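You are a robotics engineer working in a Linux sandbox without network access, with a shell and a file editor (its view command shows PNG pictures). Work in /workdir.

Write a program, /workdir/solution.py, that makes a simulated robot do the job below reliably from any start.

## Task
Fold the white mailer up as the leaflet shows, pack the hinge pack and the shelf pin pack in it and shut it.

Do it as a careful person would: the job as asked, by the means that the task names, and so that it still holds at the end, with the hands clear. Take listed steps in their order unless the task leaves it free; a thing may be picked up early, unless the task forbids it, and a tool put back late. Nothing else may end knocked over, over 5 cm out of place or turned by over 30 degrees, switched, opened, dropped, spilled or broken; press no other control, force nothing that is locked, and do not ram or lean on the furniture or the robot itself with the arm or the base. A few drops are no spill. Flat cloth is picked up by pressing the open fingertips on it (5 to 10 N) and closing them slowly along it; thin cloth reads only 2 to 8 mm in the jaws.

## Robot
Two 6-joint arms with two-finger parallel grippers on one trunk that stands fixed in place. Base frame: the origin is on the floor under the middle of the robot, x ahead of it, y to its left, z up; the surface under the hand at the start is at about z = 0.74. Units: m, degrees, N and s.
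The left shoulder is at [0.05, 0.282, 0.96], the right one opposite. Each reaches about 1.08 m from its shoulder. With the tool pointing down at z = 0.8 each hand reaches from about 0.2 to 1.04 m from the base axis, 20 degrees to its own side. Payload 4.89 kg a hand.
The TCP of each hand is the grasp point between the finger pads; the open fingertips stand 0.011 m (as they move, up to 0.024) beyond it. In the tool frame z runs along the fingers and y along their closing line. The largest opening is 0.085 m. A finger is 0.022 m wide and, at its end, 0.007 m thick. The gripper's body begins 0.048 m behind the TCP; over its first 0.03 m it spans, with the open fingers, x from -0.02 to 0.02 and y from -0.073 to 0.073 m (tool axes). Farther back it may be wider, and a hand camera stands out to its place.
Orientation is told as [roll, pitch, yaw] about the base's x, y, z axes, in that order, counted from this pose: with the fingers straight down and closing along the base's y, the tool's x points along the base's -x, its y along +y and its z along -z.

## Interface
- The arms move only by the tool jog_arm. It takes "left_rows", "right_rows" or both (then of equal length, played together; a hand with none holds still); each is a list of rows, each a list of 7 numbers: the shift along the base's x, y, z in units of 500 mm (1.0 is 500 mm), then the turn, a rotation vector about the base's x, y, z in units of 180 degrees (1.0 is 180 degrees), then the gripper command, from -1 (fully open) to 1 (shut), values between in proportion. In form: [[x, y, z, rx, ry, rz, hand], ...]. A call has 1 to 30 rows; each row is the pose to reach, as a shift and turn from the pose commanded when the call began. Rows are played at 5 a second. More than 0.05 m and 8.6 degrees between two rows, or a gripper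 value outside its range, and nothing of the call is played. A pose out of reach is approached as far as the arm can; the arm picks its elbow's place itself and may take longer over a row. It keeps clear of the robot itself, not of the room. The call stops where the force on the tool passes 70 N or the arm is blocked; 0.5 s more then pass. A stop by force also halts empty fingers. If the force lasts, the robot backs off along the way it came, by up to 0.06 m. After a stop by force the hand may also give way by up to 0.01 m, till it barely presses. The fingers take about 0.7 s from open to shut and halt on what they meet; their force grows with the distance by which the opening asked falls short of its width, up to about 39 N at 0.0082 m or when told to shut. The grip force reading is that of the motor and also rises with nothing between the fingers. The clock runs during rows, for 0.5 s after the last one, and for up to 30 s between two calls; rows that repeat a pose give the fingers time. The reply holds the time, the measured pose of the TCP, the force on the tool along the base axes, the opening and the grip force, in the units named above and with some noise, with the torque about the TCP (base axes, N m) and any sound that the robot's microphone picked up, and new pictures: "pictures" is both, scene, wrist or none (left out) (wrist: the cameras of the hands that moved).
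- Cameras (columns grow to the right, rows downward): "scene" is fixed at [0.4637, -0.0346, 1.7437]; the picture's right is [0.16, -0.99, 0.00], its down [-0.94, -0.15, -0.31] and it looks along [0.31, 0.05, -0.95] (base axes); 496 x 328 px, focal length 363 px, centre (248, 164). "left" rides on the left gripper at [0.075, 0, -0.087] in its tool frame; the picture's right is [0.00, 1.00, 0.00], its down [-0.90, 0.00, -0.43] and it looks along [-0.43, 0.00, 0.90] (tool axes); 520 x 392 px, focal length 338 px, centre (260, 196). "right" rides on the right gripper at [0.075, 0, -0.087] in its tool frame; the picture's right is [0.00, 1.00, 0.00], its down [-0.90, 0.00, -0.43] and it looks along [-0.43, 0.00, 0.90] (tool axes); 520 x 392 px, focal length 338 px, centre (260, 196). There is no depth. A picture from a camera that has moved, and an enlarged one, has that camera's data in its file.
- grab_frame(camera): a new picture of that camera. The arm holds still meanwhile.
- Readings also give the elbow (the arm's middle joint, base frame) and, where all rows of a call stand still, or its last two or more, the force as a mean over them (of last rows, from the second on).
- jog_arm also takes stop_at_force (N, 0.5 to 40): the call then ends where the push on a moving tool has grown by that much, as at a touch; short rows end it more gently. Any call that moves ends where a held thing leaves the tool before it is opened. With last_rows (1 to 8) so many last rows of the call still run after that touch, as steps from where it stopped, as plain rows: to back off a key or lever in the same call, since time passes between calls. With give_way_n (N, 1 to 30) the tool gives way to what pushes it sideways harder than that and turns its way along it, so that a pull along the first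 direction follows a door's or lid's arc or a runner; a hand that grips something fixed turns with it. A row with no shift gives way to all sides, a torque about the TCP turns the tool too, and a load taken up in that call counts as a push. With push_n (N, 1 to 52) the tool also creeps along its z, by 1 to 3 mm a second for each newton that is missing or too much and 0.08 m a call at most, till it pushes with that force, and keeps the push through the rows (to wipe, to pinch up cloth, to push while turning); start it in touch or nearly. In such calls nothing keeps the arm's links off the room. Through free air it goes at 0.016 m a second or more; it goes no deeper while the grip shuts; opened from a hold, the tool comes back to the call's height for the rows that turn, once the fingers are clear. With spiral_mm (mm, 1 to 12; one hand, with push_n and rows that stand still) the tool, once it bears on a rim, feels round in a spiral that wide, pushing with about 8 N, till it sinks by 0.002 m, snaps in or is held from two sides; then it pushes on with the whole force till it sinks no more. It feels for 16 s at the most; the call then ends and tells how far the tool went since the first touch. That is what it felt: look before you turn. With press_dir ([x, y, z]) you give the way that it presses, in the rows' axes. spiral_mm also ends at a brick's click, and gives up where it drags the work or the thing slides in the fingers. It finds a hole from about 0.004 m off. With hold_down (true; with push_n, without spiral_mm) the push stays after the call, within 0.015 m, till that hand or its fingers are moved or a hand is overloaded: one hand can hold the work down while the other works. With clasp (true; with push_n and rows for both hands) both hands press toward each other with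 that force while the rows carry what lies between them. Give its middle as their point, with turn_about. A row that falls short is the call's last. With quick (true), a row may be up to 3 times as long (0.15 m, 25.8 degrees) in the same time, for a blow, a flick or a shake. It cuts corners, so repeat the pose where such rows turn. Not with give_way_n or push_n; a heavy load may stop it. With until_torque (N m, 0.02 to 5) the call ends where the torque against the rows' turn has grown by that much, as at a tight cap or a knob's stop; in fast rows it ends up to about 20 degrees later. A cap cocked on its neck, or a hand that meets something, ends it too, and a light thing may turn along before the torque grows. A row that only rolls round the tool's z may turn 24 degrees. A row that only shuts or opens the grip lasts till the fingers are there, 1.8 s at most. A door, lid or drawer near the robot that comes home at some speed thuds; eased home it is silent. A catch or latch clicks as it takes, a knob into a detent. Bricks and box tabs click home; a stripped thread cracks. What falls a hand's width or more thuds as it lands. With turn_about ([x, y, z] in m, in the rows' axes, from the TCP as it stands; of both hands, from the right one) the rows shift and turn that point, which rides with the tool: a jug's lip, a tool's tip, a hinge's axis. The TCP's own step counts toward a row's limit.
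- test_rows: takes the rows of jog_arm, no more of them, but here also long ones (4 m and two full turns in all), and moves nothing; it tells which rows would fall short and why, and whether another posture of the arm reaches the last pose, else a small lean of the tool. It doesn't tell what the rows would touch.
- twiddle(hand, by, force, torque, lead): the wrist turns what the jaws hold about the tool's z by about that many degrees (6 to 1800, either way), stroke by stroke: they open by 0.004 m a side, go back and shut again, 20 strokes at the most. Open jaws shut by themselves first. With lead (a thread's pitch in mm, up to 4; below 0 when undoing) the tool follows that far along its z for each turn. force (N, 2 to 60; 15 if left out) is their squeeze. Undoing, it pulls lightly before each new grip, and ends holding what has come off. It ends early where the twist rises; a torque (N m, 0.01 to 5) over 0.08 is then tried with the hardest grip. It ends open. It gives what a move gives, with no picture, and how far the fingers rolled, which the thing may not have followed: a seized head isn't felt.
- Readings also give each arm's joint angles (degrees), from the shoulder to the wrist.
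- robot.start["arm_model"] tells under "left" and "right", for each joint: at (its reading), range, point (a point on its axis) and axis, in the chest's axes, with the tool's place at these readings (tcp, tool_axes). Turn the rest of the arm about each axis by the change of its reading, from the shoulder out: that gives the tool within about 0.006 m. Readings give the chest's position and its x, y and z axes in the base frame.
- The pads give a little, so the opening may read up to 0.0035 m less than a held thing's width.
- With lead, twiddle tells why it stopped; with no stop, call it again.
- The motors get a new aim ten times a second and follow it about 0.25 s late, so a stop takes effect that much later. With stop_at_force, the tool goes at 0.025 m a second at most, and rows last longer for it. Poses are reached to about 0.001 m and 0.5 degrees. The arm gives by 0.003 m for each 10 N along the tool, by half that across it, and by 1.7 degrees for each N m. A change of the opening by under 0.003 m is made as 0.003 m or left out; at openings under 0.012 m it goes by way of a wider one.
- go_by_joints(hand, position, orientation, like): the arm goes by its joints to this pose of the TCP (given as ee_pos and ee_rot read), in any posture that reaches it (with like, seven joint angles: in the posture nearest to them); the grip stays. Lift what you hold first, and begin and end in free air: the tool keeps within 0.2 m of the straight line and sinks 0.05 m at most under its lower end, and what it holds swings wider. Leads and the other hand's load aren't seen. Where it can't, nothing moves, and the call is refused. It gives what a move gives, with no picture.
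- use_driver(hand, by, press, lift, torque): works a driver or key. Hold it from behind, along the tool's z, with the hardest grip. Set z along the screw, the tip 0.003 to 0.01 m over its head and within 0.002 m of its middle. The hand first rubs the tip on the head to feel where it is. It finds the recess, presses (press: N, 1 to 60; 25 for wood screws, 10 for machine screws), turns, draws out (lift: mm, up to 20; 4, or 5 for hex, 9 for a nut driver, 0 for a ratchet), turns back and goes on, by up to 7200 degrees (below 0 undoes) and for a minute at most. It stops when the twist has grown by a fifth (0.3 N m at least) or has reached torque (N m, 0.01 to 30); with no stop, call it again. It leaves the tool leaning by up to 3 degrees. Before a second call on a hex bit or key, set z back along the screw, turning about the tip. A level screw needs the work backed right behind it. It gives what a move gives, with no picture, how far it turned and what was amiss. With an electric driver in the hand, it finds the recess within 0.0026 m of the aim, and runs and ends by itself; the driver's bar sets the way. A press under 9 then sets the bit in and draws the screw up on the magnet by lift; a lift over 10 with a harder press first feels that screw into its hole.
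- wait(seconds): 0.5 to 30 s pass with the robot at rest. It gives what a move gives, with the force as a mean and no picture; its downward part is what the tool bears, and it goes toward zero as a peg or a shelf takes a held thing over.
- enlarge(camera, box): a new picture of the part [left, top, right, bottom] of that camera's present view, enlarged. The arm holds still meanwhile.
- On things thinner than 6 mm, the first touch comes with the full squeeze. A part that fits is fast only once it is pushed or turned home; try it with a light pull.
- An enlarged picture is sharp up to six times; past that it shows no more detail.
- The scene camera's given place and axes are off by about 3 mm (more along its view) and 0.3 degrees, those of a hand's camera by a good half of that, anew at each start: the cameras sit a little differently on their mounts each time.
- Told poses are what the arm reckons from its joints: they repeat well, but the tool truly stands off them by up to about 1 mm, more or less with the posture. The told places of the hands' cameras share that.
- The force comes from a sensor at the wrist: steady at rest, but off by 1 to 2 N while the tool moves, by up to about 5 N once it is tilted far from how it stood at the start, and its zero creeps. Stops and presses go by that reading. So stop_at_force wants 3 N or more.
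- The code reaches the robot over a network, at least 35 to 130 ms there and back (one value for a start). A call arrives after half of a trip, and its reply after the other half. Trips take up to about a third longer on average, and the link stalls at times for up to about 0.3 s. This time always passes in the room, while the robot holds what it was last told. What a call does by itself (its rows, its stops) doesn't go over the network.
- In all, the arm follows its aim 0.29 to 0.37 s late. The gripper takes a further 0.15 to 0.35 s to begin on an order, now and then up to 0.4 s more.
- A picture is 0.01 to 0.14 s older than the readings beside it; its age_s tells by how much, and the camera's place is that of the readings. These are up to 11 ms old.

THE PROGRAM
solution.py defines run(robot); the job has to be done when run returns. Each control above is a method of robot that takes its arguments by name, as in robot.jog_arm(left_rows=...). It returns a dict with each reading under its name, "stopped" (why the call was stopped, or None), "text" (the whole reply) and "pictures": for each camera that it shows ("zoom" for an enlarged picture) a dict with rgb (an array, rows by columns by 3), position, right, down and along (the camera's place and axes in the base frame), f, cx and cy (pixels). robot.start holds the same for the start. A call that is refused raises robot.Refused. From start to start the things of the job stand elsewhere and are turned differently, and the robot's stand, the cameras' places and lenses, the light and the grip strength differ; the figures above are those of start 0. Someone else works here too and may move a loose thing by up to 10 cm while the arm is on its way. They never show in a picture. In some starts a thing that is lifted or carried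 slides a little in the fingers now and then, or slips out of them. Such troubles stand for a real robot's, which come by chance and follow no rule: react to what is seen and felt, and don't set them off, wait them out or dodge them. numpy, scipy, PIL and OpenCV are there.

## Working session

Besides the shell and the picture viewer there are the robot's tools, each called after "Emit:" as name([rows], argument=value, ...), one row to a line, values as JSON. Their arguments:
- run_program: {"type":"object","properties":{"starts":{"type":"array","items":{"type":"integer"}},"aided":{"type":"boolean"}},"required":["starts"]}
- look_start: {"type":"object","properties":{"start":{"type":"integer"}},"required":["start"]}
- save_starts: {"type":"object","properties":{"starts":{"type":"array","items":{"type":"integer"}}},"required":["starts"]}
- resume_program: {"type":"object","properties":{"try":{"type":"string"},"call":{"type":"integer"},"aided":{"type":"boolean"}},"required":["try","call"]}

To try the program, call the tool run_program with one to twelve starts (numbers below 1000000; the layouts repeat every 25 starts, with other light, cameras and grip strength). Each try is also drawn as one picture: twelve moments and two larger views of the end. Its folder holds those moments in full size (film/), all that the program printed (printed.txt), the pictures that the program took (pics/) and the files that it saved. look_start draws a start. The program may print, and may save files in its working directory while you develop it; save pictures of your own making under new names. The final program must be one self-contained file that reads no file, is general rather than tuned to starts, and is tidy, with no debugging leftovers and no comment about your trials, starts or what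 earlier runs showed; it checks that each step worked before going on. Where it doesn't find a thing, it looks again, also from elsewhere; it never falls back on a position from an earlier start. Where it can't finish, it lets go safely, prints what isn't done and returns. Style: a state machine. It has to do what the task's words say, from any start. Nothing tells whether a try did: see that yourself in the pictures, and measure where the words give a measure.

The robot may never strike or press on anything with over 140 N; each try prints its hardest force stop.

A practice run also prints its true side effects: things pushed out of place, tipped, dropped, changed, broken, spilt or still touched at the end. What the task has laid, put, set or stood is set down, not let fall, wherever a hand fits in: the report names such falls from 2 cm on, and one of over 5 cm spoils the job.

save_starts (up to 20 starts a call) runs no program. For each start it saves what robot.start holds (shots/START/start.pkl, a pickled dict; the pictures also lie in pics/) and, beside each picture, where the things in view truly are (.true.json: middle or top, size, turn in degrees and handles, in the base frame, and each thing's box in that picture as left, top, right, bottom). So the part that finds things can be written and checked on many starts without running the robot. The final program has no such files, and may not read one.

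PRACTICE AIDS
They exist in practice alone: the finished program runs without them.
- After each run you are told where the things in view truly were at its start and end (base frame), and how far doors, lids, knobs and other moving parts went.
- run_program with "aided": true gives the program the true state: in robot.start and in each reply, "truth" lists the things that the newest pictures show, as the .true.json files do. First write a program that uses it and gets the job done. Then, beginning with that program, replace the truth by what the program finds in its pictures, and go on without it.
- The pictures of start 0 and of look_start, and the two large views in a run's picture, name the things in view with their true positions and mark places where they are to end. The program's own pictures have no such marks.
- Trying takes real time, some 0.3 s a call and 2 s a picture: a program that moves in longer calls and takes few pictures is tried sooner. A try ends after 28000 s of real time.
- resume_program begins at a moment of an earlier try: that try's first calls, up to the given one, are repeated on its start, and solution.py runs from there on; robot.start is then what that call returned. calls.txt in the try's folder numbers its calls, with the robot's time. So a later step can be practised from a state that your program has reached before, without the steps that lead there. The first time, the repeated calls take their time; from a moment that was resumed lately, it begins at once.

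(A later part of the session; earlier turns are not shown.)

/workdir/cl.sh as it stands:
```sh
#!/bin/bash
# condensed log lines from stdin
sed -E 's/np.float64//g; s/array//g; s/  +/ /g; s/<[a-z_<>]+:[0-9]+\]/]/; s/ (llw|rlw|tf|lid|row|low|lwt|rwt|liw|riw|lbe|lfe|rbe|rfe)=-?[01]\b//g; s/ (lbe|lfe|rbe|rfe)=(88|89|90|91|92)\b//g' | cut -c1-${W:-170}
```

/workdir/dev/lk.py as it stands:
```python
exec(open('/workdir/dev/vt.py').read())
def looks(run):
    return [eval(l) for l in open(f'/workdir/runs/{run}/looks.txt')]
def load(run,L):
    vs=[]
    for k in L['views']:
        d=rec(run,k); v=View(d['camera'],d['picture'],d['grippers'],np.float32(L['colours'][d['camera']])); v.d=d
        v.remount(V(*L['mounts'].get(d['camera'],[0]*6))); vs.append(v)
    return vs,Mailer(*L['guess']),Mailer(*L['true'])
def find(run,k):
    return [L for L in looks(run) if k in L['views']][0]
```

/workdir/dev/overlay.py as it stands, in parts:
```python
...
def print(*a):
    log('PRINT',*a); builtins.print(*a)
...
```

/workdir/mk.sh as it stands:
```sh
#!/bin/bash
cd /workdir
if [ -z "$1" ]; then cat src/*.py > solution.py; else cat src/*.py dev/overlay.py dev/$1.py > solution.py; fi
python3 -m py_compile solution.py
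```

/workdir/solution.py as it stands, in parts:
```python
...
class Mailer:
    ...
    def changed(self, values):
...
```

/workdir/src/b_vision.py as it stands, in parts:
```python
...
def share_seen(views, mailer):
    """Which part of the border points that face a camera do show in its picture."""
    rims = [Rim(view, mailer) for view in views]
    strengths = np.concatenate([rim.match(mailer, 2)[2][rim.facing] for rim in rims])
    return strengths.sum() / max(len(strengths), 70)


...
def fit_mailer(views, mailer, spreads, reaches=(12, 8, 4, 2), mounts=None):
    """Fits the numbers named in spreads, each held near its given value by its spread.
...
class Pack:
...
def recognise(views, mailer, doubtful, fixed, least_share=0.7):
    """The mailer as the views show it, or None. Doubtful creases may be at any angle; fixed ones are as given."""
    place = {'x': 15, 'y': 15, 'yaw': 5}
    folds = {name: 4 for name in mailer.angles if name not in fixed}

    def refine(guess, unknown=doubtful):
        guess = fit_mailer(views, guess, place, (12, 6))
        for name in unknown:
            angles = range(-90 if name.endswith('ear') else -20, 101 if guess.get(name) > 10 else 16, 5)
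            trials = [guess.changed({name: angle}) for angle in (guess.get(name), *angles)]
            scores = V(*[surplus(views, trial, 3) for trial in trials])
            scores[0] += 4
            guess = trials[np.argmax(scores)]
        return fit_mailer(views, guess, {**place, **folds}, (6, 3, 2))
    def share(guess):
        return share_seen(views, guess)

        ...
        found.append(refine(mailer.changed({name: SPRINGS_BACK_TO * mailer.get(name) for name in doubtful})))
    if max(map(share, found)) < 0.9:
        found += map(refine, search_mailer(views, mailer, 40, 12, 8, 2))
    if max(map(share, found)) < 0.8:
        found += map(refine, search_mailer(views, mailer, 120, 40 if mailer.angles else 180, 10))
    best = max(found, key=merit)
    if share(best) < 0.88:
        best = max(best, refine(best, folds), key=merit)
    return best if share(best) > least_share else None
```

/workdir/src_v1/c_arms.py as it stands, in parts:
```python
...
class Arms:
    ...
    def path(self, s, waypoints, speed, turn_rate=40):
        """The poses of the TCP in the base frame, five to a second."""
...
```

```bash
cd /workdir && cat src/e_job.py
```

```text
# ---------------------------------------------------------------- the job

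OVERHANGING, SETTLED = 68, 100      # from the table's edge to the middle of the base, at first and later
FARTHEST = 775                      # the x up to which a hand gets behind the box
PACK_PLACES = {'hinge pack': V(-28, 4, CARD), 'shelf pin pack': V(29, 4, CARD)}
BENT_BACK = -15                     # the front ears, once the front wall has been bent far enough to stand
SPRUNG_SIDE = {'outer wall': 52, 'wall top': 50, 'inner wall': 68}      # bent over, but not locked
STEPS = {'back_wall': 'raising the back wall', 'front_wall': 'raising the front wall', 'ears': 'folding the ears in',
         'side_walls': 'locking the side walls', 'pack': 'packing the packs', 'flaps': "folding the lid's flaps",
         'shut': 'shutting the lid'}


class Job:
    """Each state looks at what is still to do, does a part of it, and names the next state."""

    def __init__(self, robot):
        self.arms = Arms(robot)
        self.z, self.edge, self.ends = TABLE_Z, None, {}
        self.table_colours, self.mounts = {}, {}
        self.mailer, self.packs, self.packed = None, {}, set()
        self.views, self.doubtful, self.fixed = [], [], set()
        self.tries, self.held = {}, None
        self.to_do = dict(STEPS)

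    # ------------------------------------------------------------ looking

    def view(self, camera, box=None):
        if box is None:
            picture = self.arms.call('grab_frame', camera=camera)['pictures'][camera]
        else:
            picture = self.arms.call('enlarge', camera=camera, box=box)['pictures']['zoom']
        view = View(camera, picture, self.arms.grippers(camera), self.table_colours.get(camera))
        view.remount(self.mounts.get(camera, np.zeros(6)))
        self.table_colours.setdefault(camera, view.table_colour)
        return view

    def raise_hands(self, goals):
        """Lifts the hands over everything on the table and takes them to their goals."""
        arms, ways = self.arms, {}
        height = 250 if self.mailer and self.mailer.get('back wall') > 5 else 60
        for s in goals:
            u, v, z = arms.pose(s)[0]
            ways[s] = [to((u, v, z + 50)), to((u, v, max(z + 50, height)), RX(20) @ DOWN)] if z < height - 10 else []
        try:
            arms.move_both({s: ways[s] + [goal] for s, goal in goals.items()})
        except OutOfReach:
            for s, goal in goals.items():
                for waypoint in ways[s] + [goal]:
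                    with suppress(OutOfReach):
                        arms.move(s, [waypoint])

    def look(self, eye, target, roll=0):
        """Both hands' views; eye and target are those of the right hand, and the left one mirrors them."""
        self.raise_hands({s: looking(V(*eye) * (s, 1, 1), V(*target) * (s, 1, 1), roll * s) for s in SIDES})
        return [self.view(side) for side in SIDES.values()]

    def at_table(self, x=0):
        self.arms.work_at((x, 0, self.z), -90)

    def at_mailer(self):
        self.arms.work_at(self.mailer.origin(), self.mailer.yaw)

    def overview(self):
        """The fixed camera's view, with the arms out of its way."""
        self.at_table()
        self.raise_hands({s: to((480 * s, 380, 300), DOWN, 0) for s in SIDES})
        return self.view('scene')

    def on_table(self, x, y):
        """Whether a place is on the table and not in the box."""
        c, s = cos_sin(self.mailer.yaw)
        dx, dy = x - self.mailer.x, y - self.mailer.y
        in_box = (abs(c * dx + s * dy) < HALF_WIDTH) & (abs(c * dy - s * dx) < HALF_DEPTH) & bool(self.fixed)
        return (x > self.edge) & (x < self.edge + 560) & (y < self.ends[-1]) & (y > -self.ends[1]) & ~in_box

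    def look_at_mailer(self, attempt):
        """One hand looks from nearer the robot than the other, so that no wall is edge-on to both."""
        if self.mailer.get('back wall') > 5:
            self.at_mailer()
            eyes = (((-130, -250, 350), (130, -120, 380)), ((-200, -110, 450), (200, -260, 420)))[attempt]
            goals = {s: looking(V(*eye), (10 * s, 10, 40)) for s, eye in zip(SIDES, eyes)}
        else:
            self.at_table(self.edge + OVERHANGING)
            eye = ((120, -30, 430), (200, -90, 470))[attempt]
            goals = {s: looking(V(*eye) * (s, 1, 1), (20 * s, 60, 0)) for s in SIDES}
        self.raise_hands(goals)
        return [self.view(side) for side in SIDES.values()]

    def find_mailer(self, views, mailer):
        """Searches the whole table for a mailer that is folded like the given one."""
        guesses = search_mailer(views, mailer.changed({'x': 760, 'y': 0, 'yaw': -90}), 300, 180, 14)
        guesses = [fit_mailer(views, guess, {'x': 20, 'y': 20, 'yaw': 10}, (6, 3, 2)) for guess in guesses]
        best = max(guesses, key=lambda guess: surplus(views, guess))
        if surplus(views, best) < 10:
            raise Failed('the mailer is not seen on the table')
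        self.mailer = best

    def inspect(self):
        """Measures the mailer anew, unless nothing has been touched since the last look."""
        for attempt in range(0 if self.views else 2):
            views = self.look_at_mailer(attempt)
            # Until it is known how the cameras sit, their views need not agree with each other.
            found = recognise(views if self.mounts else [views[attempt]], self.mailer, self.doubtful, self.fixed,
                              least_share=(0.7, 0.62)[attempt])
            if found:
                self.mailer, self.views, self.doubtful = found, views, []
                break
        if not self.views:
            self.begin('finding the mailer')
            self.find_mailer([self.overview()], self.mailer)
            return self.inspect()
        self.at_mailer()
        return self.mailer

    def begin(self, task, limit=4, folds=None):
        """Counts a try at a task, and notes the angles that it should leave."""
        self.tries[task] = self.tries.get(task, 0) + 1
        if self.tries[task] > limit:
            raise GivenUp(f'{task} did not succeed in {limit} tries')
        self.views = []
        if folds:
            self.expect(folds)

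    def expect(self, folds):
        self.mailer = self.mailer.changed(folds)
        self.doubtful = list(dict.fromkeys([*self.doubtful, *folds]))
        self.fixed -= set(folds)

    def fix(self, creases):
        """Notes that these creases are locked at a right angle."""
        self.fixed.update(creases)
        self.mailer = self.mailer.changed(dict.fromkeys(self.fixed, 90))
        self.doubtful = [name for name in self.doubtful if name not in self.fixed]

    def seek_pack(self, name):
        """Looks for a pack all over the table: with the fixed camera, then with those of the hands."""
        scene = self.overview()
        for spot in find_spots(scene, self.z, self.on_table):
            half = V(90, 60) * scene.f / np.linalg.norm(spot - scene.eye)
            middle = np.clip(scene.project(spot), half, 2 * scene.centre - half)
            self.note_packs([self.view('scene', [*map(float, middle - half), *map(float, middle + half)])])
            if len(self.packs) + len(self.packed) == len(PACKS):
                return
        self.at_table(self.edge)
        for u, v in ((400, 90), (400, 270), (140, 270), (140, 90)):
            if name not in self.packs:
                self.note_packs(self.look((u, min(v - 110, FARTHEST - 30 - self.edge), 370), (u, v, 0)))
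        if name not in self.packs:
            raise Failed(f'the {name} is not seen on the table')

    def note_packs(self, views):
        for name in PACKS:
            for view in views:
                if name not in self.packs and name not in self.packed:
                    pack = find_pack(view, name, self.z, self.on_table)
                    if pack:
                        self.packs[name] = pack

    # ------------------------------------------------------------ handling the packs

    def grasp_for(self, s, pack, any_way):
        """A grip within reach: (yaw of its frame, tilt, width). It is across the pack unless any_way allows more."""
        heading = np.degrees(np.arctan2(pack.foot[1] + 330 * s, pack.foot[0]))
        for quarter in (0, 1) if any_way else (0,):
            yaw = heading - 90 + wrap(pack.yaw + 90 * quarter - heading, 180)
            self.arms.work_at(pack.foot, yaw)
            for tilt in (15, 30):
                tip, axes, *_ = self.grip(tilt)
                if self.arms.reaches(s, [to(tip - 130 * axes[:, 2], axes), to(tip + (0, 6, 0)), to(tip + (0, 6, 35))]):
                    return yaw, tilt, pack.size[1 - quarter]
        return None

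    @staticmethod
    def grip(tilt, lift=0, opening=None):
        """The hand round a pack whose foot is at the origin, or so far above it."""
        axes = RX(tilt) @ DOWN
        return to(V(0, 2, bulk(axes) + 4.5 + lift), axes, opening)

    def pick(self, s, name, any_way):
        """Lifts a pack, looking at it twice on the way down; gives the grip's tilt and width."""
        arms, pack = self.arms, self.packs.pop(name)
        grasp = self.grasp_for(s, pack, any_way)
        if not grasp:
            raise Failed(f'the {name} is out of reach')
        yaw, tilt, width = grasp
        tip, axes, *_ = self.grip(tilt)
        arms.move(s, [to(tip + (0, -60, 240), axes, WIDE)])
        for distance in (130, 50):
            arms.move(s, [to(tip - distance * axes[:, 2])])
            seen = find_pack(self.view(SIDES[s]), name, self.z, self.on_table)
            if not seen or np.linalg.norm(seen.foot - pack.foot) > 25 or abs(wrap(seen.yaw - pack.yaw, 180)) > 20:
                if seen:
                    self.packs[name] = seen
                raise Failed(f'the {name} is no longer where it was')
            yaw, pack = yaw + wrap(seen.yaw - pack.yaw, 180), seen
            arms.work_at(pack.foot, yaw)
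        opening = min(WIDE, width + 26)
        arms.move(s, [to(tip + (0, -3, 22), axes, opening)] + STILL)
        if arms.move(s, [to(tip)], stop_at_force=8):
            raise Failed(f'the fingers met something beside the {name}')
        arms.move(s, [to(opening=width - 4), to(), to(opening=0)] + STILL * 3)
        self.held = s, tilt, pack.foot, yaw
        self.carry(s, name, width, [self.grip(tilt, 25)])
        return tilt, width

    def carry(self, s, name, width, waypoints):
        for way in (None, waypoints):
            if way:
                self.arms.move(s, way, 150)
            if abs(self.arms.opening(s) - width + 1) > 6:
                raise Failed(f'the {name} is not between the fingers')

    def set_down(self, s, name, tilt, width):
        """Lowers the pack on to the origin until it bears there, and lets go."""
        arms = self.arms
        self.carry(s, name, width, [self.grip(tilt, 25)])
        arms.move(s, [self.grip(tilt, -4)], stop_at_force=4)
        tip, axes, _ = arms.pose(s)
        self.held = None
        arms.move(s, [to(opening=width + 8)] + STILL * 3)
        arms.move(s, [to(tip - 30 * axes[:, 2], speed=80), to(tip - 90 * axes[:, 2])])

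    def move_aside(self, name):
        """Lays a pack beside the place of work, lengthwise along x."""
        s = -1 if self.packs[name].foot[1] > 0 else 1
        place = self.free_place(s, name)
        tilt, width = self.pick(s, name, any_way=True)
        self.arms.work_at(place, -90 if width < PACKS[name][0] else -90 - 90 * s)
        self.set_down(s, name, tilt, width)
        seen = find_pack(self.view(SIDES[s]), name, self.z, self.on_table)
        if seen:
            self.packs[name] = seen

    def swept_outline(self):
        """Points of the mailer's outline on its way to the place of work."""
        axes, shifts = self.mailer.placed()
        outline = np.einsum('kij,kj->ki', axes[RIM_PANEL, :, :2], RIM_PLACE) + shifts[RIM_PANEL]
        return np.vstack([outline + t * self.way_to_edge() for t in np.linspace(0, 1, 6)])[:, :2]

    def way_to_edge(self):
        middle = self.mailer.origin() + RZ(self.mailer.yaw) @ BLANK_MIDDLE
        return V(self.edge + OVERHANGING + BLANK_MIDDLE[1], 0, self.z) - middle

    def in_the_way(self, place, margin):
        return abs(place[1]) < 290 + margin or np.linalg.norm(self.swept_outline() - place[:2], axis=1).min() < margin

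    def free_place(self, s, name):
        for out in (385, 420, 455, 490):
            for back in (110, 170, 230, 60):
                place = V(self.edge + back, -s * out, self.z)
                if (out < self.ends[s] - 50 and not self.in_the_way(place, 75)
                        and all(np.linalg.norm(pack.foot - place) > 110
                                for pack in self.packs.values() if pack.name != name)):
                    return place
        raise Failed('there is no free place for a pack')

    # ------------------------------------------------------------ the states

    def survey(self):
        self.begin('finding the mailer and the table')
        views = [self.overview()]
        if self.tries['finding the mailer and the table'] > 1:
            views = self.look((150, 520, 500), (50, 700, 0))
        self.find_mailer(views, Mailer(0, 0, 0, self.z))
        edge = find_table_edge(views[0], self.z)
        if edge is None:
            raise Failed('the edge of the table is not seen')
        self.at_table(edge)
        sides = self.look((400, 30, 430), (400, 85, 0))
        edges = [find_table_edge(view, self.z, edge - 70, edge + 80) for view in sides]
        if None in edges or np.ptp(edges) > 10:
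            raise Failed('the edge of the table is not seen from both hands')
        self.edge = np.mean(edges)
        self.ends = {s: find_table_end(view, self.z, self.edge, s) for s, view in zip(SIDES, sides)}
        self.note_packs(sides)
        return self.make_room

    def make_room(self):
        for name in PACKS:
            if name not in self.packs:
                self.begin('finding the packs', 8)
                self.seek_pack(name)
        for name, pack in self.packs.items():
            if self.in_the_way(pack.foot, 60):
                self.begin(f'moving the {name} aside', 6)
                self.move_aside(name)
                return self.make_room
        return self.align

    def align(self):
        """Slides the blank under two fingertips until its front wall overhangs the table's edge."""
        arms, mailer = self.arms, self.inspect()
        way, twist = self.way_to_edge(), wrap(-90 - mailer.yaw)
        if abs(twist) < 2 and abs(way[0]) < 4 and abs(way[1]) < 15:
            return self.back_wall if self.mounts else self.calibrate
        self.begin('sliding the blank to the edge', 20)
        # The fingers slip on the card, so it follows them by about half.
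        twist = np.clip(twist / 0.45, -120, 120) if np.linalg.norm(way) < 70 else 0
        way *= min(1 / 0.55, 90 / np.linalg.norm(way))
        middle, apart = (V(0, 0, 0), 125) if mailer.get('back wall') > 20 else (BLANK_MIDDLE, 90)
        arms.work_at(mailer.origin() + RZ(mailer.yaw) @ middle, -90)
        axes = {s: RY(22 * s) @ RX(12) @ DOWN for s in SIDES}
        on_card = CARD + bulk(axes[1])

        def finger(s, part, z):
            return way @ arms.axes * (part - 0.22) + RZ(twist * (part - 0.5)) @ V(apart * s, 0, 0) + (0, 0, z)

        arms.move_both({s: [to(finger(s, 0, 60), axes[s], 0), to(finger(s, 0, on_card + 3))] for s in SIDES})
        arms.move_both({s: STILL * 4 for s in SIDES}, push_n=6, press_dir=[0, 0, -1])
        heights = {s: arms.tip(s)[2] for s in SIDES}
        parts = np.linspace(0, 1, int(abs(twist) / 12) + 3)[1:]
        arms.move_both({s: [to(finger(s, part, heights[s])) for part in parts] + STILL for s in SIDES}, 60,
                       push_n=6, press_dir=[0, 0, -1], stop_at_force=25)
        arms.move_both({s: [to(arms.pose(s)[0] + (0, 0, 20))] for s in SIDES})
        yaw = mailer.yaw + 0.45 * twist
        x, y, _ = arms.origin + 0.55 * way - RZ(yaw) @ middle
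        self.mailer = mailer.changed({'x': x, 'y': y, 'yaw': yaw})
        return self.align

    def calibrate(self):
        """The flat blank, seen from two places by each hand, shows how the cameras really sit."""
        self.inspect()
        views = self.views + self.look((230, 40, 270), (120, 40, 0), 80)
        mounts = dict.fromkeys(SIDES.values())
        mailer = fit_mailer(views, self.mailer, {'x': 20, 'y': 20, 'yaw': 10}, mounts=mounts)
        if share_seen(views, mailer) < 0.85:
            self.begin('checking the cameras')
            return self.align
        self.mailer, self.mounts = mailer, mounts
        edges = [find_table_edge(view, self.z, self.edge - 25, self.edge + 25) for view in views]
        self.edge = np.median([edge for edge in edges if edge] or [self.edge])
        return self.back_wall

    def overhangs(self):
        return abs(self.mailer.x - self.edge - OVERHANGING) < 8 and abs(wrap(self.mailer.yaw + 90)) < 5

    def back_wall(self):
        angle = self.inspect().get('back wall')
        if angle > 65:
            return self.front_wall
        if angle < 12 and not self.overhangs():
            return self.align
        self.begin('raising the back wall', folds={'back wall': 80})
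        self.mailer.angles.setdefault('lid', 0)
        fold_back_wall(self.arms, angle)
        return self.back_wall

    def front_wall(self):
        angle = self.inspect().get('front wall')
        if angle > (82 if self.tries.get('raising the front wall', 0) < 2 else 75):
            return self.ears
        if angle < 25 and not self.overhangs():
            return self.align
        self.begin('raising the front wall',
                   folds={'front wall': 87, 'left front ear': BENT_BACK, 'right front ear': BENT_BACK})
        fold_front_wall(self.arms, angle)
        return self.front_wall

    def hold_front_wall(self, s, y=None):
        """Takes the mailer by its front wall and brings it from the table's edge to where both hands reach it."""
        mailer = self.mailer
        place = mailer.changed({'x': min(self.edge + SETTLED, FARTHEST), 'yaw': np.clip(mailer.yaw, -93, -87),
                                'y': np.clip(mailer.y, -15, 15) if y is None else y})
        take_front_wall(self.arms, s, mailer.get('front wall'), 33 if self.packed else 26, place)
        self.mailer = place

    def settled(self):
        return -20 < self.mailer.x - min(self.edge + SETTLED, FARTHEST) < 10 and abs(wrap(self.mailer.yaw + 90)) < 7

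    def slide_box(self, y):
        self.begin('sliding the box', 6)
        s = -1 if y > self.mailer.y else 1
        self.hold_front_wall(s, y)
        leave_front_wall(self.arms, s)

    def ears(self):
        mailer = self.inspect()
        for s in (1, -1):
            ears = {f'{SIDES[s]} {name} ear': end for name, end in (('back', 1), ('front', -1))}
            ears = {name: end for name, end in ears.items() if mailer.get(name) < 72}
            if ears:
                self.begin(f'folding the {SIDES[s]} ears in', folds=dict.fromkeys(ears, 90))
                self.hold_front_wall(-s)
                for name, end in ears.items():
                    fold_ear(self.arms, s, end, mailer.get(name), 90 - mailer.get('back wall') if end > 0 else 0)
                leave_front_wall(self.arms, -s)
                return self.ears
        return self.side_walls

    def side_walls(self):
        arms, mailer = self.arms, self.inspect()
        loose = [s for s in (1, -1) if f'{SIDES[s]} inner wall' not in self.fixed
                 or mailer.get(f'{SIDES[s]} outer wall') < 80]
        if not loose:
            self.fix(name for name in PANELS if name.endswith(('wall', 'ear')))
            return self.pack
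        if abs(mailer.y) > 30 or not self.settled():
            self.slide_box(0)
            return self.side_walls
        self.begin('folding the side walls')
        wall = mailer.get('back wall')
        if len(loose) == 1:
            arms.move(-loose[0], [to((-EAR_CREASE * loose[0], -40, 100), ASTRIDE, 26)])
        for s in loose:
            outer, top, inner = folds = [f'{SIDES[s]} {name}' for name in SPRUNG_SIDE]
            sprung, first = mailer.get(outer) > 25, s != loose[-1]
            if not first:
                take_side_wall(arms, -s)
                if len(loose) == 2:
                    leave_side(arms, s)
            elif sprung:
                take_ears(arms, -s)
            else:
                self.expect({'back wall': 80})
                draw_back_wall_up(arms, s, wall)
                take_ears(arms, -s)
                leave_side(arms, s)
            self.expect(dict(zip(folds, SPRUNG_SIDE.values())))
            (catch_side if sprung else raise_side)(arms, s)
            if first and sprung:
                leave_side(arms, -s)
                draw_back_wall_up(arms, -s, wall)
            lock_side(arms, s)
            self.expect({outer: 90, 'front wall': 90, 'back wall': 90})
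            self.fix([top, inner])
        for hand in (-s, s):
            leave_side(arms, hand)
        return self.side_walls

    def pack(self):
        arms, mailer = self.arms, self.inspect()
        self.packed = {name for name in PACKS if max(area_in_box(view, name, mailer) for view in self.views) > 100}
        for name, place in PACK_PLACES.items():
            if name in self.packed:
                self.packs.pop(name, None)
                continue
            if name not in self.packs:
                self.begin('finding the packs', 8)
                self.seek_pack(name)
                return self.pack
            y = self.packs[name].foot[1]
            s = -1 if y > mailer.y else 1
            short_of_room = s * (np.clip(y + 290 * s, -200, 200) - mailer.y)
            if short_of_room > 15 or not self.settled():
                self.slide_box(mailer.y + s * max(short_of_room, 0))
                return self.pack
            self.begin(f'packing the {name}', 6)
            if not self.grasp_for(s, self.packs[name], any_way=False):
                self.move_aside(name)
                return self.pack
            tilt, width = self.pick(s, name, any_way=False)
            arms.work_at(mailer.origin() + RZ(mailer.yaw) @ place, mailer.yaw)
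            tip, axes, *_ = self.grip(tilt)
            beside = 170 * s - place[0]
            clear_of_the_wing = to(tip + (arms.pose(s)[0][0], -12, 25), axes)
            self.carry(s, name, width,
                       [clear_of_the_wing, to(tip + (beside + 25 * s, -12, 25)), to(tip + (beside, -12, 70))])
            self.carry(s, name, width, [to(tip + (0, -5, 70)), to(tip + (0, 0, 60))])
            self.set_down(s, name, tilt, width)
            return self.pack
        return self.flaps

    def flaps(self):
        arms, mailer = self.arms, self.inspect()
        lid = mailer.get('back wall') + mailer.get('lid') - 90
        for s in (1, -1):
            name = f'{SIDES[s]} lid wing'
            if mailer.get(name) < 86:
                self.begin(f'folding the {name}', folds={name: 95})
                self.hold_front_wall(-s)
                fold_wing(arms, s, lid)
                leave_front_wall(arms, -s)
                return self.flaps
        if mailer.get('tuck flap') < 50:
            self.begin('folding the tuck flap', folds={'tuck flap': 63})
            self.hold_front_wall(1)
            fold_tuck_flap(arms, lid, mailer.get('tuck flap'))
            leave_front_wall(arms, 1)
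            return self.flaps
        return self.shut

    def shut(self):
        lid = self.inspect().get('lid')
        if lid > 85:
            return None
        if lid < 20 and (abs(self.mailer.y) > 30 or not self.settled()):
            self.slide_box(0)
            return self.shut
        self.begin('shutting the lid', folds={'lid': 91, 'tuck flap': 88})
        shut_lid(self.arms, lid)
        return self.shut

    # ------------------------------------------------------------ the machine

    def put_back(self):
        """Lowers a pack that is still between the fingers on to the place that it was taken from."""
        arms, (s, tilt, foot, yaw), self.held = self.arms, self.held, None
        if arms.opening(s) > 12:
            arms.move(s, [to((*arms.pose(s)[0][:2], 85))])
            arms.work_at(foot, yaw)
            arms.move(s, [self.grip(tilt, 75), self.grip(tilt, 30)], 150)
            arms.move(s, [self.grip(tilt, -4)], stop_at_force=4)

    def let_go(self):
        """Opens the fingers a little and draws both hands back along them."""
        arms, self.views = self.arms, []
        for s in SIDES:
            arms.follow(s)
        if self.held:
            with suppress(Failed):
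                self.put_back()
        for s in SIDES:
            tip, axes, _ = arms.pose(s)
            if tip[2] < 240:
                with suppress(Failed):
                    arms.move(s, [to(opening=min(WIDE, arms.opening(s) + 20))] + STILL * 2
                              + [to(tip - 70 * axes[:, 2], speed=100)])

    def stand_clear(self):
        self.let_go()
        self.at_table()
        with suppress(Failed):
            self.raise_hands({s: to((300 * s, 450, 350), DOWN) for s in SIDES})

    def work(self):
        state, troubles = self.survey, 0
        while state:
            try:
                following = state()
            except (Failed, ValueError, cv2.error) as trouble:
                troubles += 1
                print(f'In "{state.__name__}", {trouble}.')
                if troubles > 14:
                    raise GivenUp('too many steps went wrong')
                self.let_go()
            else:
                if following not in (state, self.align):
                    self.to_do.pop(state.__name__, None)
                state = following


def run(robot):
    job = Job(robot)
    try:
        job.work()
        print('The mailer is folded, packed and shut.')
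    except GivenUp as reason:
        job.stand_clear()
        print(f'Given up, since {reason}. Not done: {", ".join(job.to_do.values())}.')
```

```bash
cd /workdir && cat dev/t7.py; cat rs.sh; cat xs.sh; ls dev; ls runs | tail -20; nproc
```

```text
exec(open('/workdir/dev/lk.py').read())
import sys,os
from multiprocessing import Pool
def one(a):
    run,L=a; vs,g,t=load(run,L); out=[]
    for v in vs:
        m=recognise([v],g,L['doubtful'],set(L['fixed']))
        out.append((0,99,99,99) if m is None else (share_seen([v],m),m.x-t.x,m.y-t.y,wrap(m.yaw-t.yaw)))
    return run,L["views"],np.array((out*2)[:2])
jobs=[(os.path.basename(r),L) for p in sys.argv[1:] for r in sorted(glob.glob('/workdir/runs/'+p+'_*')) if os.path.exists(r+'/looks.txt') for L in looks(os.path.basename(r)) if not L['mounts']]
with Pool(2) as p: R=p.map(one,jobs)
A=np.array([r[2] for r in R]); print(len(A),'share min',np.sort(A[...,0].ravel())[:6]*100,'err max',abs(A[...,1:]).max((0,1)),'rms',A[...,1:].std((0,1)))
for r in R:
    if r[2][:,0].min()<0.9: print(r[0],r[1],r[2][:,0]*100)
#!/bin/bash
# short result per start: troubles, repeated tasks, stops, last true angles
cd /workdir; n=${1:-$(ls runs | sort -V | tail -1 | cut -c1-3)}
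for d in runs/${n}_start${2:-*}; do L=$d/log.txt; echo "== $d g=$(grep -m1 -oE 'hold_down:[0-9]+\].* g[0-9]+' $L | grep -oE '[0-9]+$')"
grep -E '^BEGIN' $L | sed -E 's/ call.*//; s/BEGIN //' | uniq -c | awk '$1>1 || /finding the (packs|mailer$)|sliding the box|cameras/' | sed -E 's/  +/ /g' | tr '\n' ';'; echo
grep -E '^PRINT|FELLSHORT|LOOK.*none|thud' $L | grep -v 'is folded' | W=150 ./cl.sh | head -8
grep -E 'STOP' $L | grep -vE 'set_down|left the tool' | W=200 ./cl.sh | head -4
grep -E '^LOOK' $L | awk '{split($4,a,"/"); if (a[1]<0.88) print}' | W=150 ./cl.sh | head -4
grep -A12 Traceback $d/printed.txt | tail -5; done
#!/bin/bash
# xs.sh statefile first last
cd /workdir; (echo "STATE=$(cat $1)"; echo "FIRST='$2'; LAST='$3'"; cat dev/x1.py) > dev/x.py; ./mk.sh x
acc.py
b0.py
b1.py
chk.py
dry.py
e1.py
e10.py
e11.py
e12.py
e13.py
e14.py
e15.py
e16.py
e17.py
e18.py
e19.py
e2.py
e3.py
e4.py
e5.py
e6.py
e7.py
e8.py
e9.py
lib.py
lk.py
model.py
overlay.py
s1.py
steps.py
t1.py
t10.py
t11.py
t12.py
t13.py
t2.py
t3.py
t4.py
t5.py
t6.py
t7.py
t8.py
t9.py
tr.py
vis.py
vt.py
x.py
x1.py
068_start45
068_start75
068_start76
068_start77
068_start78
068_start79
068_start81
068_start82
069_start1008
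069_start1009
069_start1010
069_start1011
069_start1012
069_start1013
069_start1014
069_start1015
069_start1016
069_start1017
070_start1008
070_start1014
2
```

```bash
cd /workdir && cat dev/lk.py && ./mk.sh && cp src/b_vision.py /tmp/b_before.py && time python3 dev/t7.py 066 067 068 070
```

```text
exec(open('/workdir/dev/vt.py').read())
def looks(run):
    return [eval(l) for l in open(f'/workdir/runs/{run}/looks.txt')]
def load(run,L):
    vs=[]
    for k in L['views']:
        d=rec(run,k); v=View(d['camera'],d['picture'],d['grippers'],np.float32(L['colours'][d['camera']])); v.d=d
        v.remount(V(*L['mounts'].get(d['camera'],[0]*6))); vs.append(v)
    return vs,Mailer(*L['guess']),Mailer(*L['true'])
def find(run,k):
    return [L for L in looks(run) if k in L['views']][0]
132 share min [ 0.  80.1 80.2 82.5 82.6 83.3] err max [99. 99. 99.] rms [6.3 6.4 6.1]
066_start23 [10, 11] [80.1 99.3]
066_start23 [12, 13] [83.4 94.1]
066_start23 [14, 15] [ 0.  99.4]
066_start23 [16, 17] [83.3 97.3]
066_start23 [18, 19] [86.  99.8]
067_start46 [12, 13] [82.5 90.4]
067_start46 [14, 15] [88.9 97.7]
067_start46 [16, 17] [89. 98.]
067_start46 [20, 21] [88.7 99.9]
067_start49 [10, 11] [ 84. 100.]
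067_start49 [14, 15] [ 80.2 100. ]
067_start49 [18, 19] [ 82.6 100. ]
real	0m30.281s
user	0m56.187s
sys	0m1.034s
```

```bash
cd /workdir && cat > dev/t14.py <<'E'
exec(open('/workdir/dev/lk.py').read())
import sys,os
from multiprocessing import Pool
def one(a):
    run,L=a; vs,g,t=load(run,L); out=[]
    for v in vs:
        m=fit_mailer([v],t,{'x':15,'y':15,'yaw':5},(6,3,2)); n=fit_mailer([v],t,{'x':15,'y':15,'yaw':5,'z':4},(6,3,2))
        out.append((share_seen([v],m),share_seen([v],n),n.z-t.z,n.x-t.x,n.y-t.y,m.x-t.x,m.y-t.y))
    return run,L["views"],np.array((out*2)[:2])
jobs=[(os.path.basename(r),L) for p in sys.argv[1:] for r in sorted(glob.glob('/workdir/runs/'+p+'_*')) if os.path.exists(r+'/looks.txt') for L in looks(os.path.basename(r)) if not L['mounts']]
with Pool(2) as p: R=p.map(one,jobs)
A=np.array([r[2] for r in R]); print(len(A),'share min',np.sort(A[...,0].ravel())[:6]*100,np.sort(A[...,1].ravel())[:6]*100,'err max',abs(A[...,2:]).max((0,1)),'rms',A[...,2:].std((0,1)))
for r in R:
    if r[2][:,0].min()<0.9: print(r[0],r[1],r[2][0]*[100,100,1,1,1,1,1])
E
python3 dev/t14.py 066 067 068 070
```

```text
132 share min [69.2 80.1 80.2 82.1 82.5 83.4] [99.2 99.2 99.3 99.3 99.3 99.4] err max [5.1 5.5 4.4 5.6 4.9] rms [1.9 2.  2.1 1.9 2. ]
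066_start23 [10, 11] [ 80.2 100.    5.    0.6  -0.5   4.1   0.4]
066_start23 [12, 13] [ 83.4 100.    4.6   1.9  -1.    4.    0.2]
066_start23 [14, 15] [ 69.2 100.    4.7   0.8  -1.5   2.   -0.8]
066_start23 [16, 17] [ 83.7 100.    5.1   1.   -1.8   0.4  -1.8]
066_start23 [18, 19] [ 86.  100.    5.    1.4  -1.3   3.   -1. ]
067_start46 [12, 13] [ 82.5 100.    4.8  -0.6   2.5   1.2  -0.7]
067_start46 [16, 17] [ 89.  100.    4.5  -0.5   1.8   1.1   2.7]
067_start46 [20, 21] [ 88.7 100.    4.6  -0.6   1.6   0.7   2. ]
067_start46 [22, 23] [ 89.6 100.    4.7  -0.4   1.7   1.    2. ]
067_start49 [10, 11] [ 84.1 100.    4.5   0.1   2.3   0.6   3.1]
067_start49 [14, 15] [ 80.1 100.    4.7   0.2   2.1  -0.4  -0.8]
067_start49 [18, 19] [ 82.1 100.    4.8   0.5   1.5   2.1   1.8]
```

```bash
cd /workdir && python3 - <<'E'
p='src/b_vision.py'; s=open(p).read()
s=s.replace("""    place = {'x': 15, 'y': 15, 'yaw': 5}
    folds =""","""    place = {'x': 15, 'y': 15, 'yaw': 5}
    if len(views) == 1:
        place['z'] = 4      # takes up that camera's error along its view
    folds =""")
s=s.replace("    return best if share(best) > least_share else None","    return best.changed({'z': mailer.z}) if share(best) > least_share else None")
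open(p,'w').write(s)
E
./mk.sh && sed -i 's/out.append((0,99,99,99) if m is None else (share_seen(\[v\],m),/out.append((0,99,99,99) if m is None else (share_seen([v],fit_mailer([v],m,{"x":1,"y":1,"yaw":1,"z":4},(4,2))),/' dev/t7.py && time python3 dev/t7.py 066 067 068 070; awk 'length>120' solution.py | wc -l; grep -niE 'debug|trial|start [0-9]|truth|open\(' solution.py
```

```text
132 share min [99.2 99.2 99.3 99.3 99.4 99.4] err max [5.5 4.4 0.6] rms [2.  2.1 0.3]
0
493:            trials = [guess.changed({name: angle}) for angle in (guess.get(name), *angles)]
494:            scores = V(*[surplus(views, trial, 3) for trial in trials])
496:            guess = trials[np.argmax(scores)]
real	0m33.975s
user	1m1.721s
sys	0m0.993s
```

```bash
cd /workdir && sed -i 's/trials = \[guess/options = [guess/; s/surplus(views, trial, 3) for trial in trials/surplus(views, option, 3) for option in options/; s/guess = trials\[/guess = options[/' src/b_vision.py && ./mk.sh && grep -n 'trial' solution.py; cp solution.py keep_v2.py; cp -r src src_v2
```

```text
(no output)
```

Emit:
run_program(starts=[1018,1019,1020,1021,1022,1023,1024,1025,1026,1027])

```text
start 1018: the program ran to its end; ended at 557 s after 282 calls; force stops 0; side effects: none; picture: runs/071_start1018/film.png
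truly, at the start (base frame, m): white mailer middle [0.702, -0.038, 0.741], turned -103.0 degrees; hinge pack middle [0.733, 0.225, 0.749], turned 97.0 degrees; white mailer inside top [0.706, -0.039, 0.743], turned -103.0 degrees; shelf pin pack middle [0.804, -0.248, 0.749], turned 54.0 degrees; white mailer left front ear middle [0.654, 0.093, 0.741], turned to -0.0 degrees (shut 90.0, open 0.0); white mailer right front ear middle [0.601, -0.135, 0.741], turned to -0.0 degrees (shut 90.0, open 0.0); white mailer front wall middle [0.627, -0.02, 0.741], turned to 0.0 degrees (shut 90.0, open 0.0); white mailer left wall top middle [0.737, 0.113, 0.741], turned to -0.0 degrees (shut 90.0, open 0.0); white mailer left outer wall middle [0.731, 0.084, 0.741], turned to -0.0 degrees (shut 90.0, open 0.0); white mailer left inner wall middle [0.744, 0.141, 0.741], turned to 0.0 degrees (shut 90.0, open 0.0); white mailer right inner wall middle [0.661, -0.217, 0.741], turned to 0.0 degrees (shut 90.0, open 0.0); white mailer right wall top middle [0.668, -0.189, 0.741], turned to -0.0 degrees (shut 90.0, open 0.0); white mailer right outer wall middle [0.674, -0.16, 0.741], turned to -0.0 degrees (shut 90.0, open 0.0); white mailer right back ear middle [0.751, -0.169, 0.741], turned to 0.0 degrees (shut 90.0, open 0.0); white mailer left back ear middle [0.803, 0.059, 0.741], turned to 0.0 degrees (shut 90.0, open 0.0); white mailer back wall middle [0.779, -0.056, 0.741], turned to -0.0 degrees (shut 90.0, open 0.0)
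truly, at the end (base frame, m): white mailer middle [0.595, -0.005, 0.741], turned -93.0 degrees; hinge pack middle [0.601, 0.025, 0.752], turned 177.0 degrees; white mailer right wall top middle [0.589, -0.1, 0.794], turned to 91.9 degrees (shut 90.0, open 0.0); white mailer lid middle [0.595, -0.005, 0.792], turned to 91.3 degrees (shut 90.0, open 0.0); white mailer right lid wing middle [0.591, -0.09, 0.773], turned to 95.7 degrees (shut 90.0, open 0.0); white mailer right inner wall middle [0.59, -0.096, 0.769], turned to 87.3 degrees (shut 90.0, open 0.0); white mailer right outer wall middle [0.589, -0.104, 0.768], turned to 89.5 degrees (shut 90.0, open 0.0); white mailer left wall top middle [0.601, 0.09, 0.794], turned to 93.2 degrees (shut 90.0, open 0.0); white mailer front wall middle [0.543, -0.002, 0.768], turned to 89.1 degrees (shut 90.0, open 0.0); white mailer tuck flap middle [0.546, -0.002, 0.767], turned to 88.2 degrees (shut 90.0, open 0.0); white mailer left front ear middle [0.571, 0.092, 0.767], turned to 89.4 degrees (shut 90.0, open 0.0); white mailer back wall middle [0.646, -0.008, 0.768], turned to 91.4 degrees (shut 90.0, open 0.0); white mailer left lid wing middle [0.601, 0.08, 0.773], turned to 94.9 degrees (shut 90.0, open 0.0); white mailer left inner wall middle [0.6, 0.086, 0.768], turned to 86.0 degrees (shut 90.0, open 0.0); white mailer left outer wall middle [0.601, 0.093, 0.768], turned to 89.5 degrees (shut 90.0, open 0.0)
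truly, parts that move: white mailer left front ear turns from 90 (shut) to 0 (open) degrees: -0 at the start, -38 to 166.6 on the way, 89.4 at the end; white mailer right front ear turns from 90 (shut) to 0 (open) degrees: -0 at the start, -38 to 162.4 on the way, 89.4 at the end; white mailer front wall turns from 90 (shut) to 0 (open) degrees: 0 at the start, -2.2 to 149.2 on the way, 89.1 at the end; white mailer left wall top turns from 90 (shut) to 0 (open) degrees: -0 at the start, -0 to 99.1 on the way, 93.2 at the end; white mailer left outer wall turns from 90 (shut) to 0 (open) degrees: -0 at the start, -0 to 90.5 on the way, 89.5 at the end; white mailer left inner wall turns from 90 (shut) to 0 (open) degrees: 0 at the start, 0 to 109.7 on the way, 86 at the end; white mailer right inner wall turns from 90 (shut) to 0 (open) degrees: 0 at the start, 0 to 110 on the way, 87.3 at the end; white mailer right wall top turns from 90 (shut) to 0 (open) degrees: -0 at the start, -0 to 98.9 on the way, 91.9 at the end
In "pack", the hinge pack is not between the fingers.
The mailer is folded, packed and shut.

start 1019: the program ran to its end; ended at 592 s after 261 calls; force stops 0; side effects: none; picture: runs/071_start1019/film.png
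truly, at the start (base frame, m): white mailer middle [0.868, -0.136, 0.741], turned 87.0 degrees; hinge pack middle [0.927, 0.249, 0.749], turned -49.0 degrees; white mailer inside top [0.864, -0.136, 0.743], turned 87.0 degrees; shelf pin pack middle [0.972, -0.445, 0.749], turned 142.0 degrees; white mailer left lid wing middle [0.707, -0.233, 0.741], turned to 0.0 degrees (shut 90.0, open 0.0); white mailer tuck flap middle [0.641, -0.124, 0.741], turned to -0.0 degrees (shut 90.0, open 0.0); white mailer lid middle [0.713, -0.128, 0.741], turned to -0.0 degrees (shut 90.0, open 0.0); white mailer left back ear middle [0.785, -0.249, 0.741], turned to 0.0 degrees (shut 90.0, open 0.0)
truly, at the end (base frame, m): white mailer middle [0.743, -0.001, 0.741], turned -90.0 degrees; shelf pin pack middle [0.745, -0.03, 0.752], turned 180.0 degrees; white mailer right wall top middle [0.742, -0.096, 0.795], turned to 83.4 degrees (shut 90.0, open 0.0); white mailer lid middle [0.743, -0.001, 0.792], turned to 91.3 degrees (shut 90.0, open 0.0); white mailer right lid wing middle [0.743, -0.086, 0.773], turned to 93.6 degrees (shut 90.0, open 0.0); white mailer right inner wall middle [0.742, -0.092, 0.77], turned to 95.7 degrees (shut 90.0, open 0.0); white mailer right outer wall middle [0.742, -0.099, 0.768], turned to 89.5 degrees (shut 90.0, open 0.0); white mailer left wall top middle [0.743, 0.095, 0.795], turned to 90.1 degrees (shut 90.0, open 0.0); white mailer front wall middle [0.691, 0.0, 0.768], turned to 89.1 degrees (shut 90.0, open 0.0); white mailer tuck flap middle [0.694, 0.0, 0.767], turned to 88.2 degrees (shut 90.0, open 0.0); white mailer left front ear middle [0.713, 0.095, 0.767], turned to 89.4 degrees (shut 90.0, open 0.0); white mailer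 back wall middle [0.793, -0.001, 0.768], turned to 91.4 degrees (shut 90.0, open 0.0); white mailer left lid wing middle [0.743, 0.084, 0.773], turned to 97.0 degrees (shut 90.0, open 0.0); white mailer left inner wall middle [0.743, 0.091, 0.769], turned to 89.1 degrees (shut 90.0, open 0.0); white mailer left outer wall middle [0.743, 0.098, 0.768], turned to 89.5 degrees (shut 90.0, open 0.0)
truly, parts that move: white mailer left lid wing turns from 90 (shut) to 0 (open) degrees: 0 at the start, 0 to 166.2 on the way, 97 at the end; white mailer tuck flap turns from 90 (shut) to 0 (open) degrees: -0 at the start, -6 to 119.8 on the way, 88.2 at the end; white mailer lid turns from 90 (shut) to 0 (open) degrees: -0 at the start, -29.6 to 91.3 on the way, 91.3 at the end; white mailer left back ear turns from 90 (shut) to 0 (open) degrees: 0 at the start, -7.2 to 162.4 on the way, 89.4 at the end; white mailer left inner wall turns from 90 (shut) to 0 (open) degrees: 0 at the start, 0 to 109.1 on the way, 89.1 at the end; white mailer left wall top turns from 90 (shut) to 0 (open) degrees: -0 at the start, -0 to 98.6 on the way, 90.1 at the end; white mailer left outer wall turns from 90 (shut) to 0 (open) degrees: -0 at the start, -0 to 90.5 on the way, 89.5 at the end; white mailer left front ear turns from 90 (shut) to 0 (open) degrees: -0 at the start, -29.3 to 165.6 on the way, 89.4 at the end
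The mailer is folded, packed and shut.

start 1020: the program ran to its end; ended at 579 s after 267 calls; force stops 0; side effects: none; picture: runs/071_start1020/film.png
truly, at the start (base frame, m): white mailer middle [0.761, 0.031, 0.741], turned -66.0 degrees; hinge pack middle [0.664, 0.257, 0.749], turned 173.0 degrees; white mailer inside top [0.765, 0.032, 0.743], turned -66.0 degrees; shelf pin pack middle [0.754, -0.288, 0.749], turned -93.0 degrees; white mailer left inner wall middle [0.686, 0.199, 0.741], turned to 0.0 degrees (shut 90.0, open 0.0); white mailer left wall top middle [0.698, 0.172, 0.741], turned to -0.0 degrees (shut 90.0, open 0.0); white mailer left front ear middle [0.643, 0.107, 0.741], turned to -0.0 degrees (shut 90.0, open 0.0); white mailer right front ear middle [0.739, -0.107, 0.741], turned to -0.0 degrees (shut 90.0, open 0.0); white mailer left outer wall middle [0.71, 0.145, 0.741], turned to -0.0 degrees (shut 90.0, open 0.0); white mailer front wall middle [0.69, -0.001, 0.741], turned to 0.0 degrees (shut 90.0, open 0.0); white mailer left back ear middle [0.783, 0.169, 0.741], turned to 0.0 degrees (shut 90.0, open 0.0); white mailer right outer wall middle [0.812, -0.083, 0.741], turned to -0.0 degrees (shut 90.0, open 0.0); white mailer right wall top middle [0.824, -0.111, 0.741], turned to -0.0 degrees (shut 90.0, open 0.0); white mailer right inner wall middle [0.836, -0.137, 0.741], turned to 0.0 degrees (shut 90.0, open 0.0); white mailer left lid wing middle [0.86, 0.191, 0.741], turned to 0.0 degrees (shut 90.0, open 0.0); white mailer back wall middle [0.833, 0.063, 0.741], turned to -0.0 degrees (shut 90.0, open 0.0)
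truly, at the end (base frame, m): white mailer middle [0.648, 0.001, 0.741], turned -90.0 degrees; white mailer right wall top middle [0.649, -0.094, 0.794], turned to 91.5 degrees (shut 90.0, open 0.0); white mailer lid middle [0.648, 0.001, 0.792], turned to 91.4 degrees (shut 90.0, open 0.0); white mailer right lid wing middle [0.649, -0.085, 0.773], turned to 94.4 degrees (shut 90.0, open 0.0); white mailer right inner wall middle [0.648, -0.091, 0.769], turned to 87.7 degrees (shut 90.0, open 0.0); white mailer right outer wall middle [0.649, -0.098, 0.768], turned to 89.5 degrees (shut 90.0, open 0.0); white mailer left wall top middle [0.648, 0.096, 0.794], turned to 93.2 degrees (shut 90.0, open 0.0); white mailer front wall middle [0.596, 0.001, 0.768], turned to 89.2 degrees (shut 90.0, open 0.0); white mailer tuck flap middle [0.599, 0.001, 0.767], turned to 88.1 degrees (shut 90.0, open 0.0); white mailer left front ear middle [0.618, 0.096, 0.767], turned to 89.4 degrees (shut 90.0, open 0.0); white mailer back wall middle [0.699, 0.001, 0.768], turned to 91.3 degrees (shut 90.0, open 0.0); white mailer left lid wing middle [0.648, 0.086, 0.773], turned to 95.3 degrees (shut 90.0, open 0.0); white mailer left inner wall middle [0.648, 0.092, 0.768], turned to 86.0 degrees (shut 90.0, open 0.0); white mailer left outer wall middle [0.648, 0.099, 0.768], turned to 89.5 degrees (shut 90.0, open 0.0)
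truly, parts that move: white mailer left inner wall turns from 90 (shut) to 0 (open) degrees: 0 at the start, 0 to 108.9 on the way, 86 at the end; white mailer left wall top turns from 90 (shut) to 0 (open) degrees: -0 at the start, -0 to 98.4 on the way, 93.2 at the end; white mailer left front ear turns from 90 (shut) to 0 (open) degrees: -0 at the start, -41.3 to 163.6 on the way, 89.4 at the end; white mailer right front ear turns from 90 (shut) to 0 (open) degrees: -0 at the start, -41.3 to 164.3 on the way, 89.4 at the end; white mailer left outer wall turns from 90 (shut) to 0 (open) degrees: -0 at the start, -0 to 90.5 on the way, 89.5 at the end; white mailer front wall turns from 90 (shut) to 0 (open) degrees: 0 at the start, -2.2 to 150 on the way, 89.2 at the end; white mailer left back ear turns from 90 (shut) to 0 (open) degrees: 0 at the start, -5.7 to 162 on the way, 89.4 at the end; white mailer right outer wall turns from 90 (shut) to 0 (open) degrees: -0 at the start, -0 to 90.5 on the way, 89.5 at the end
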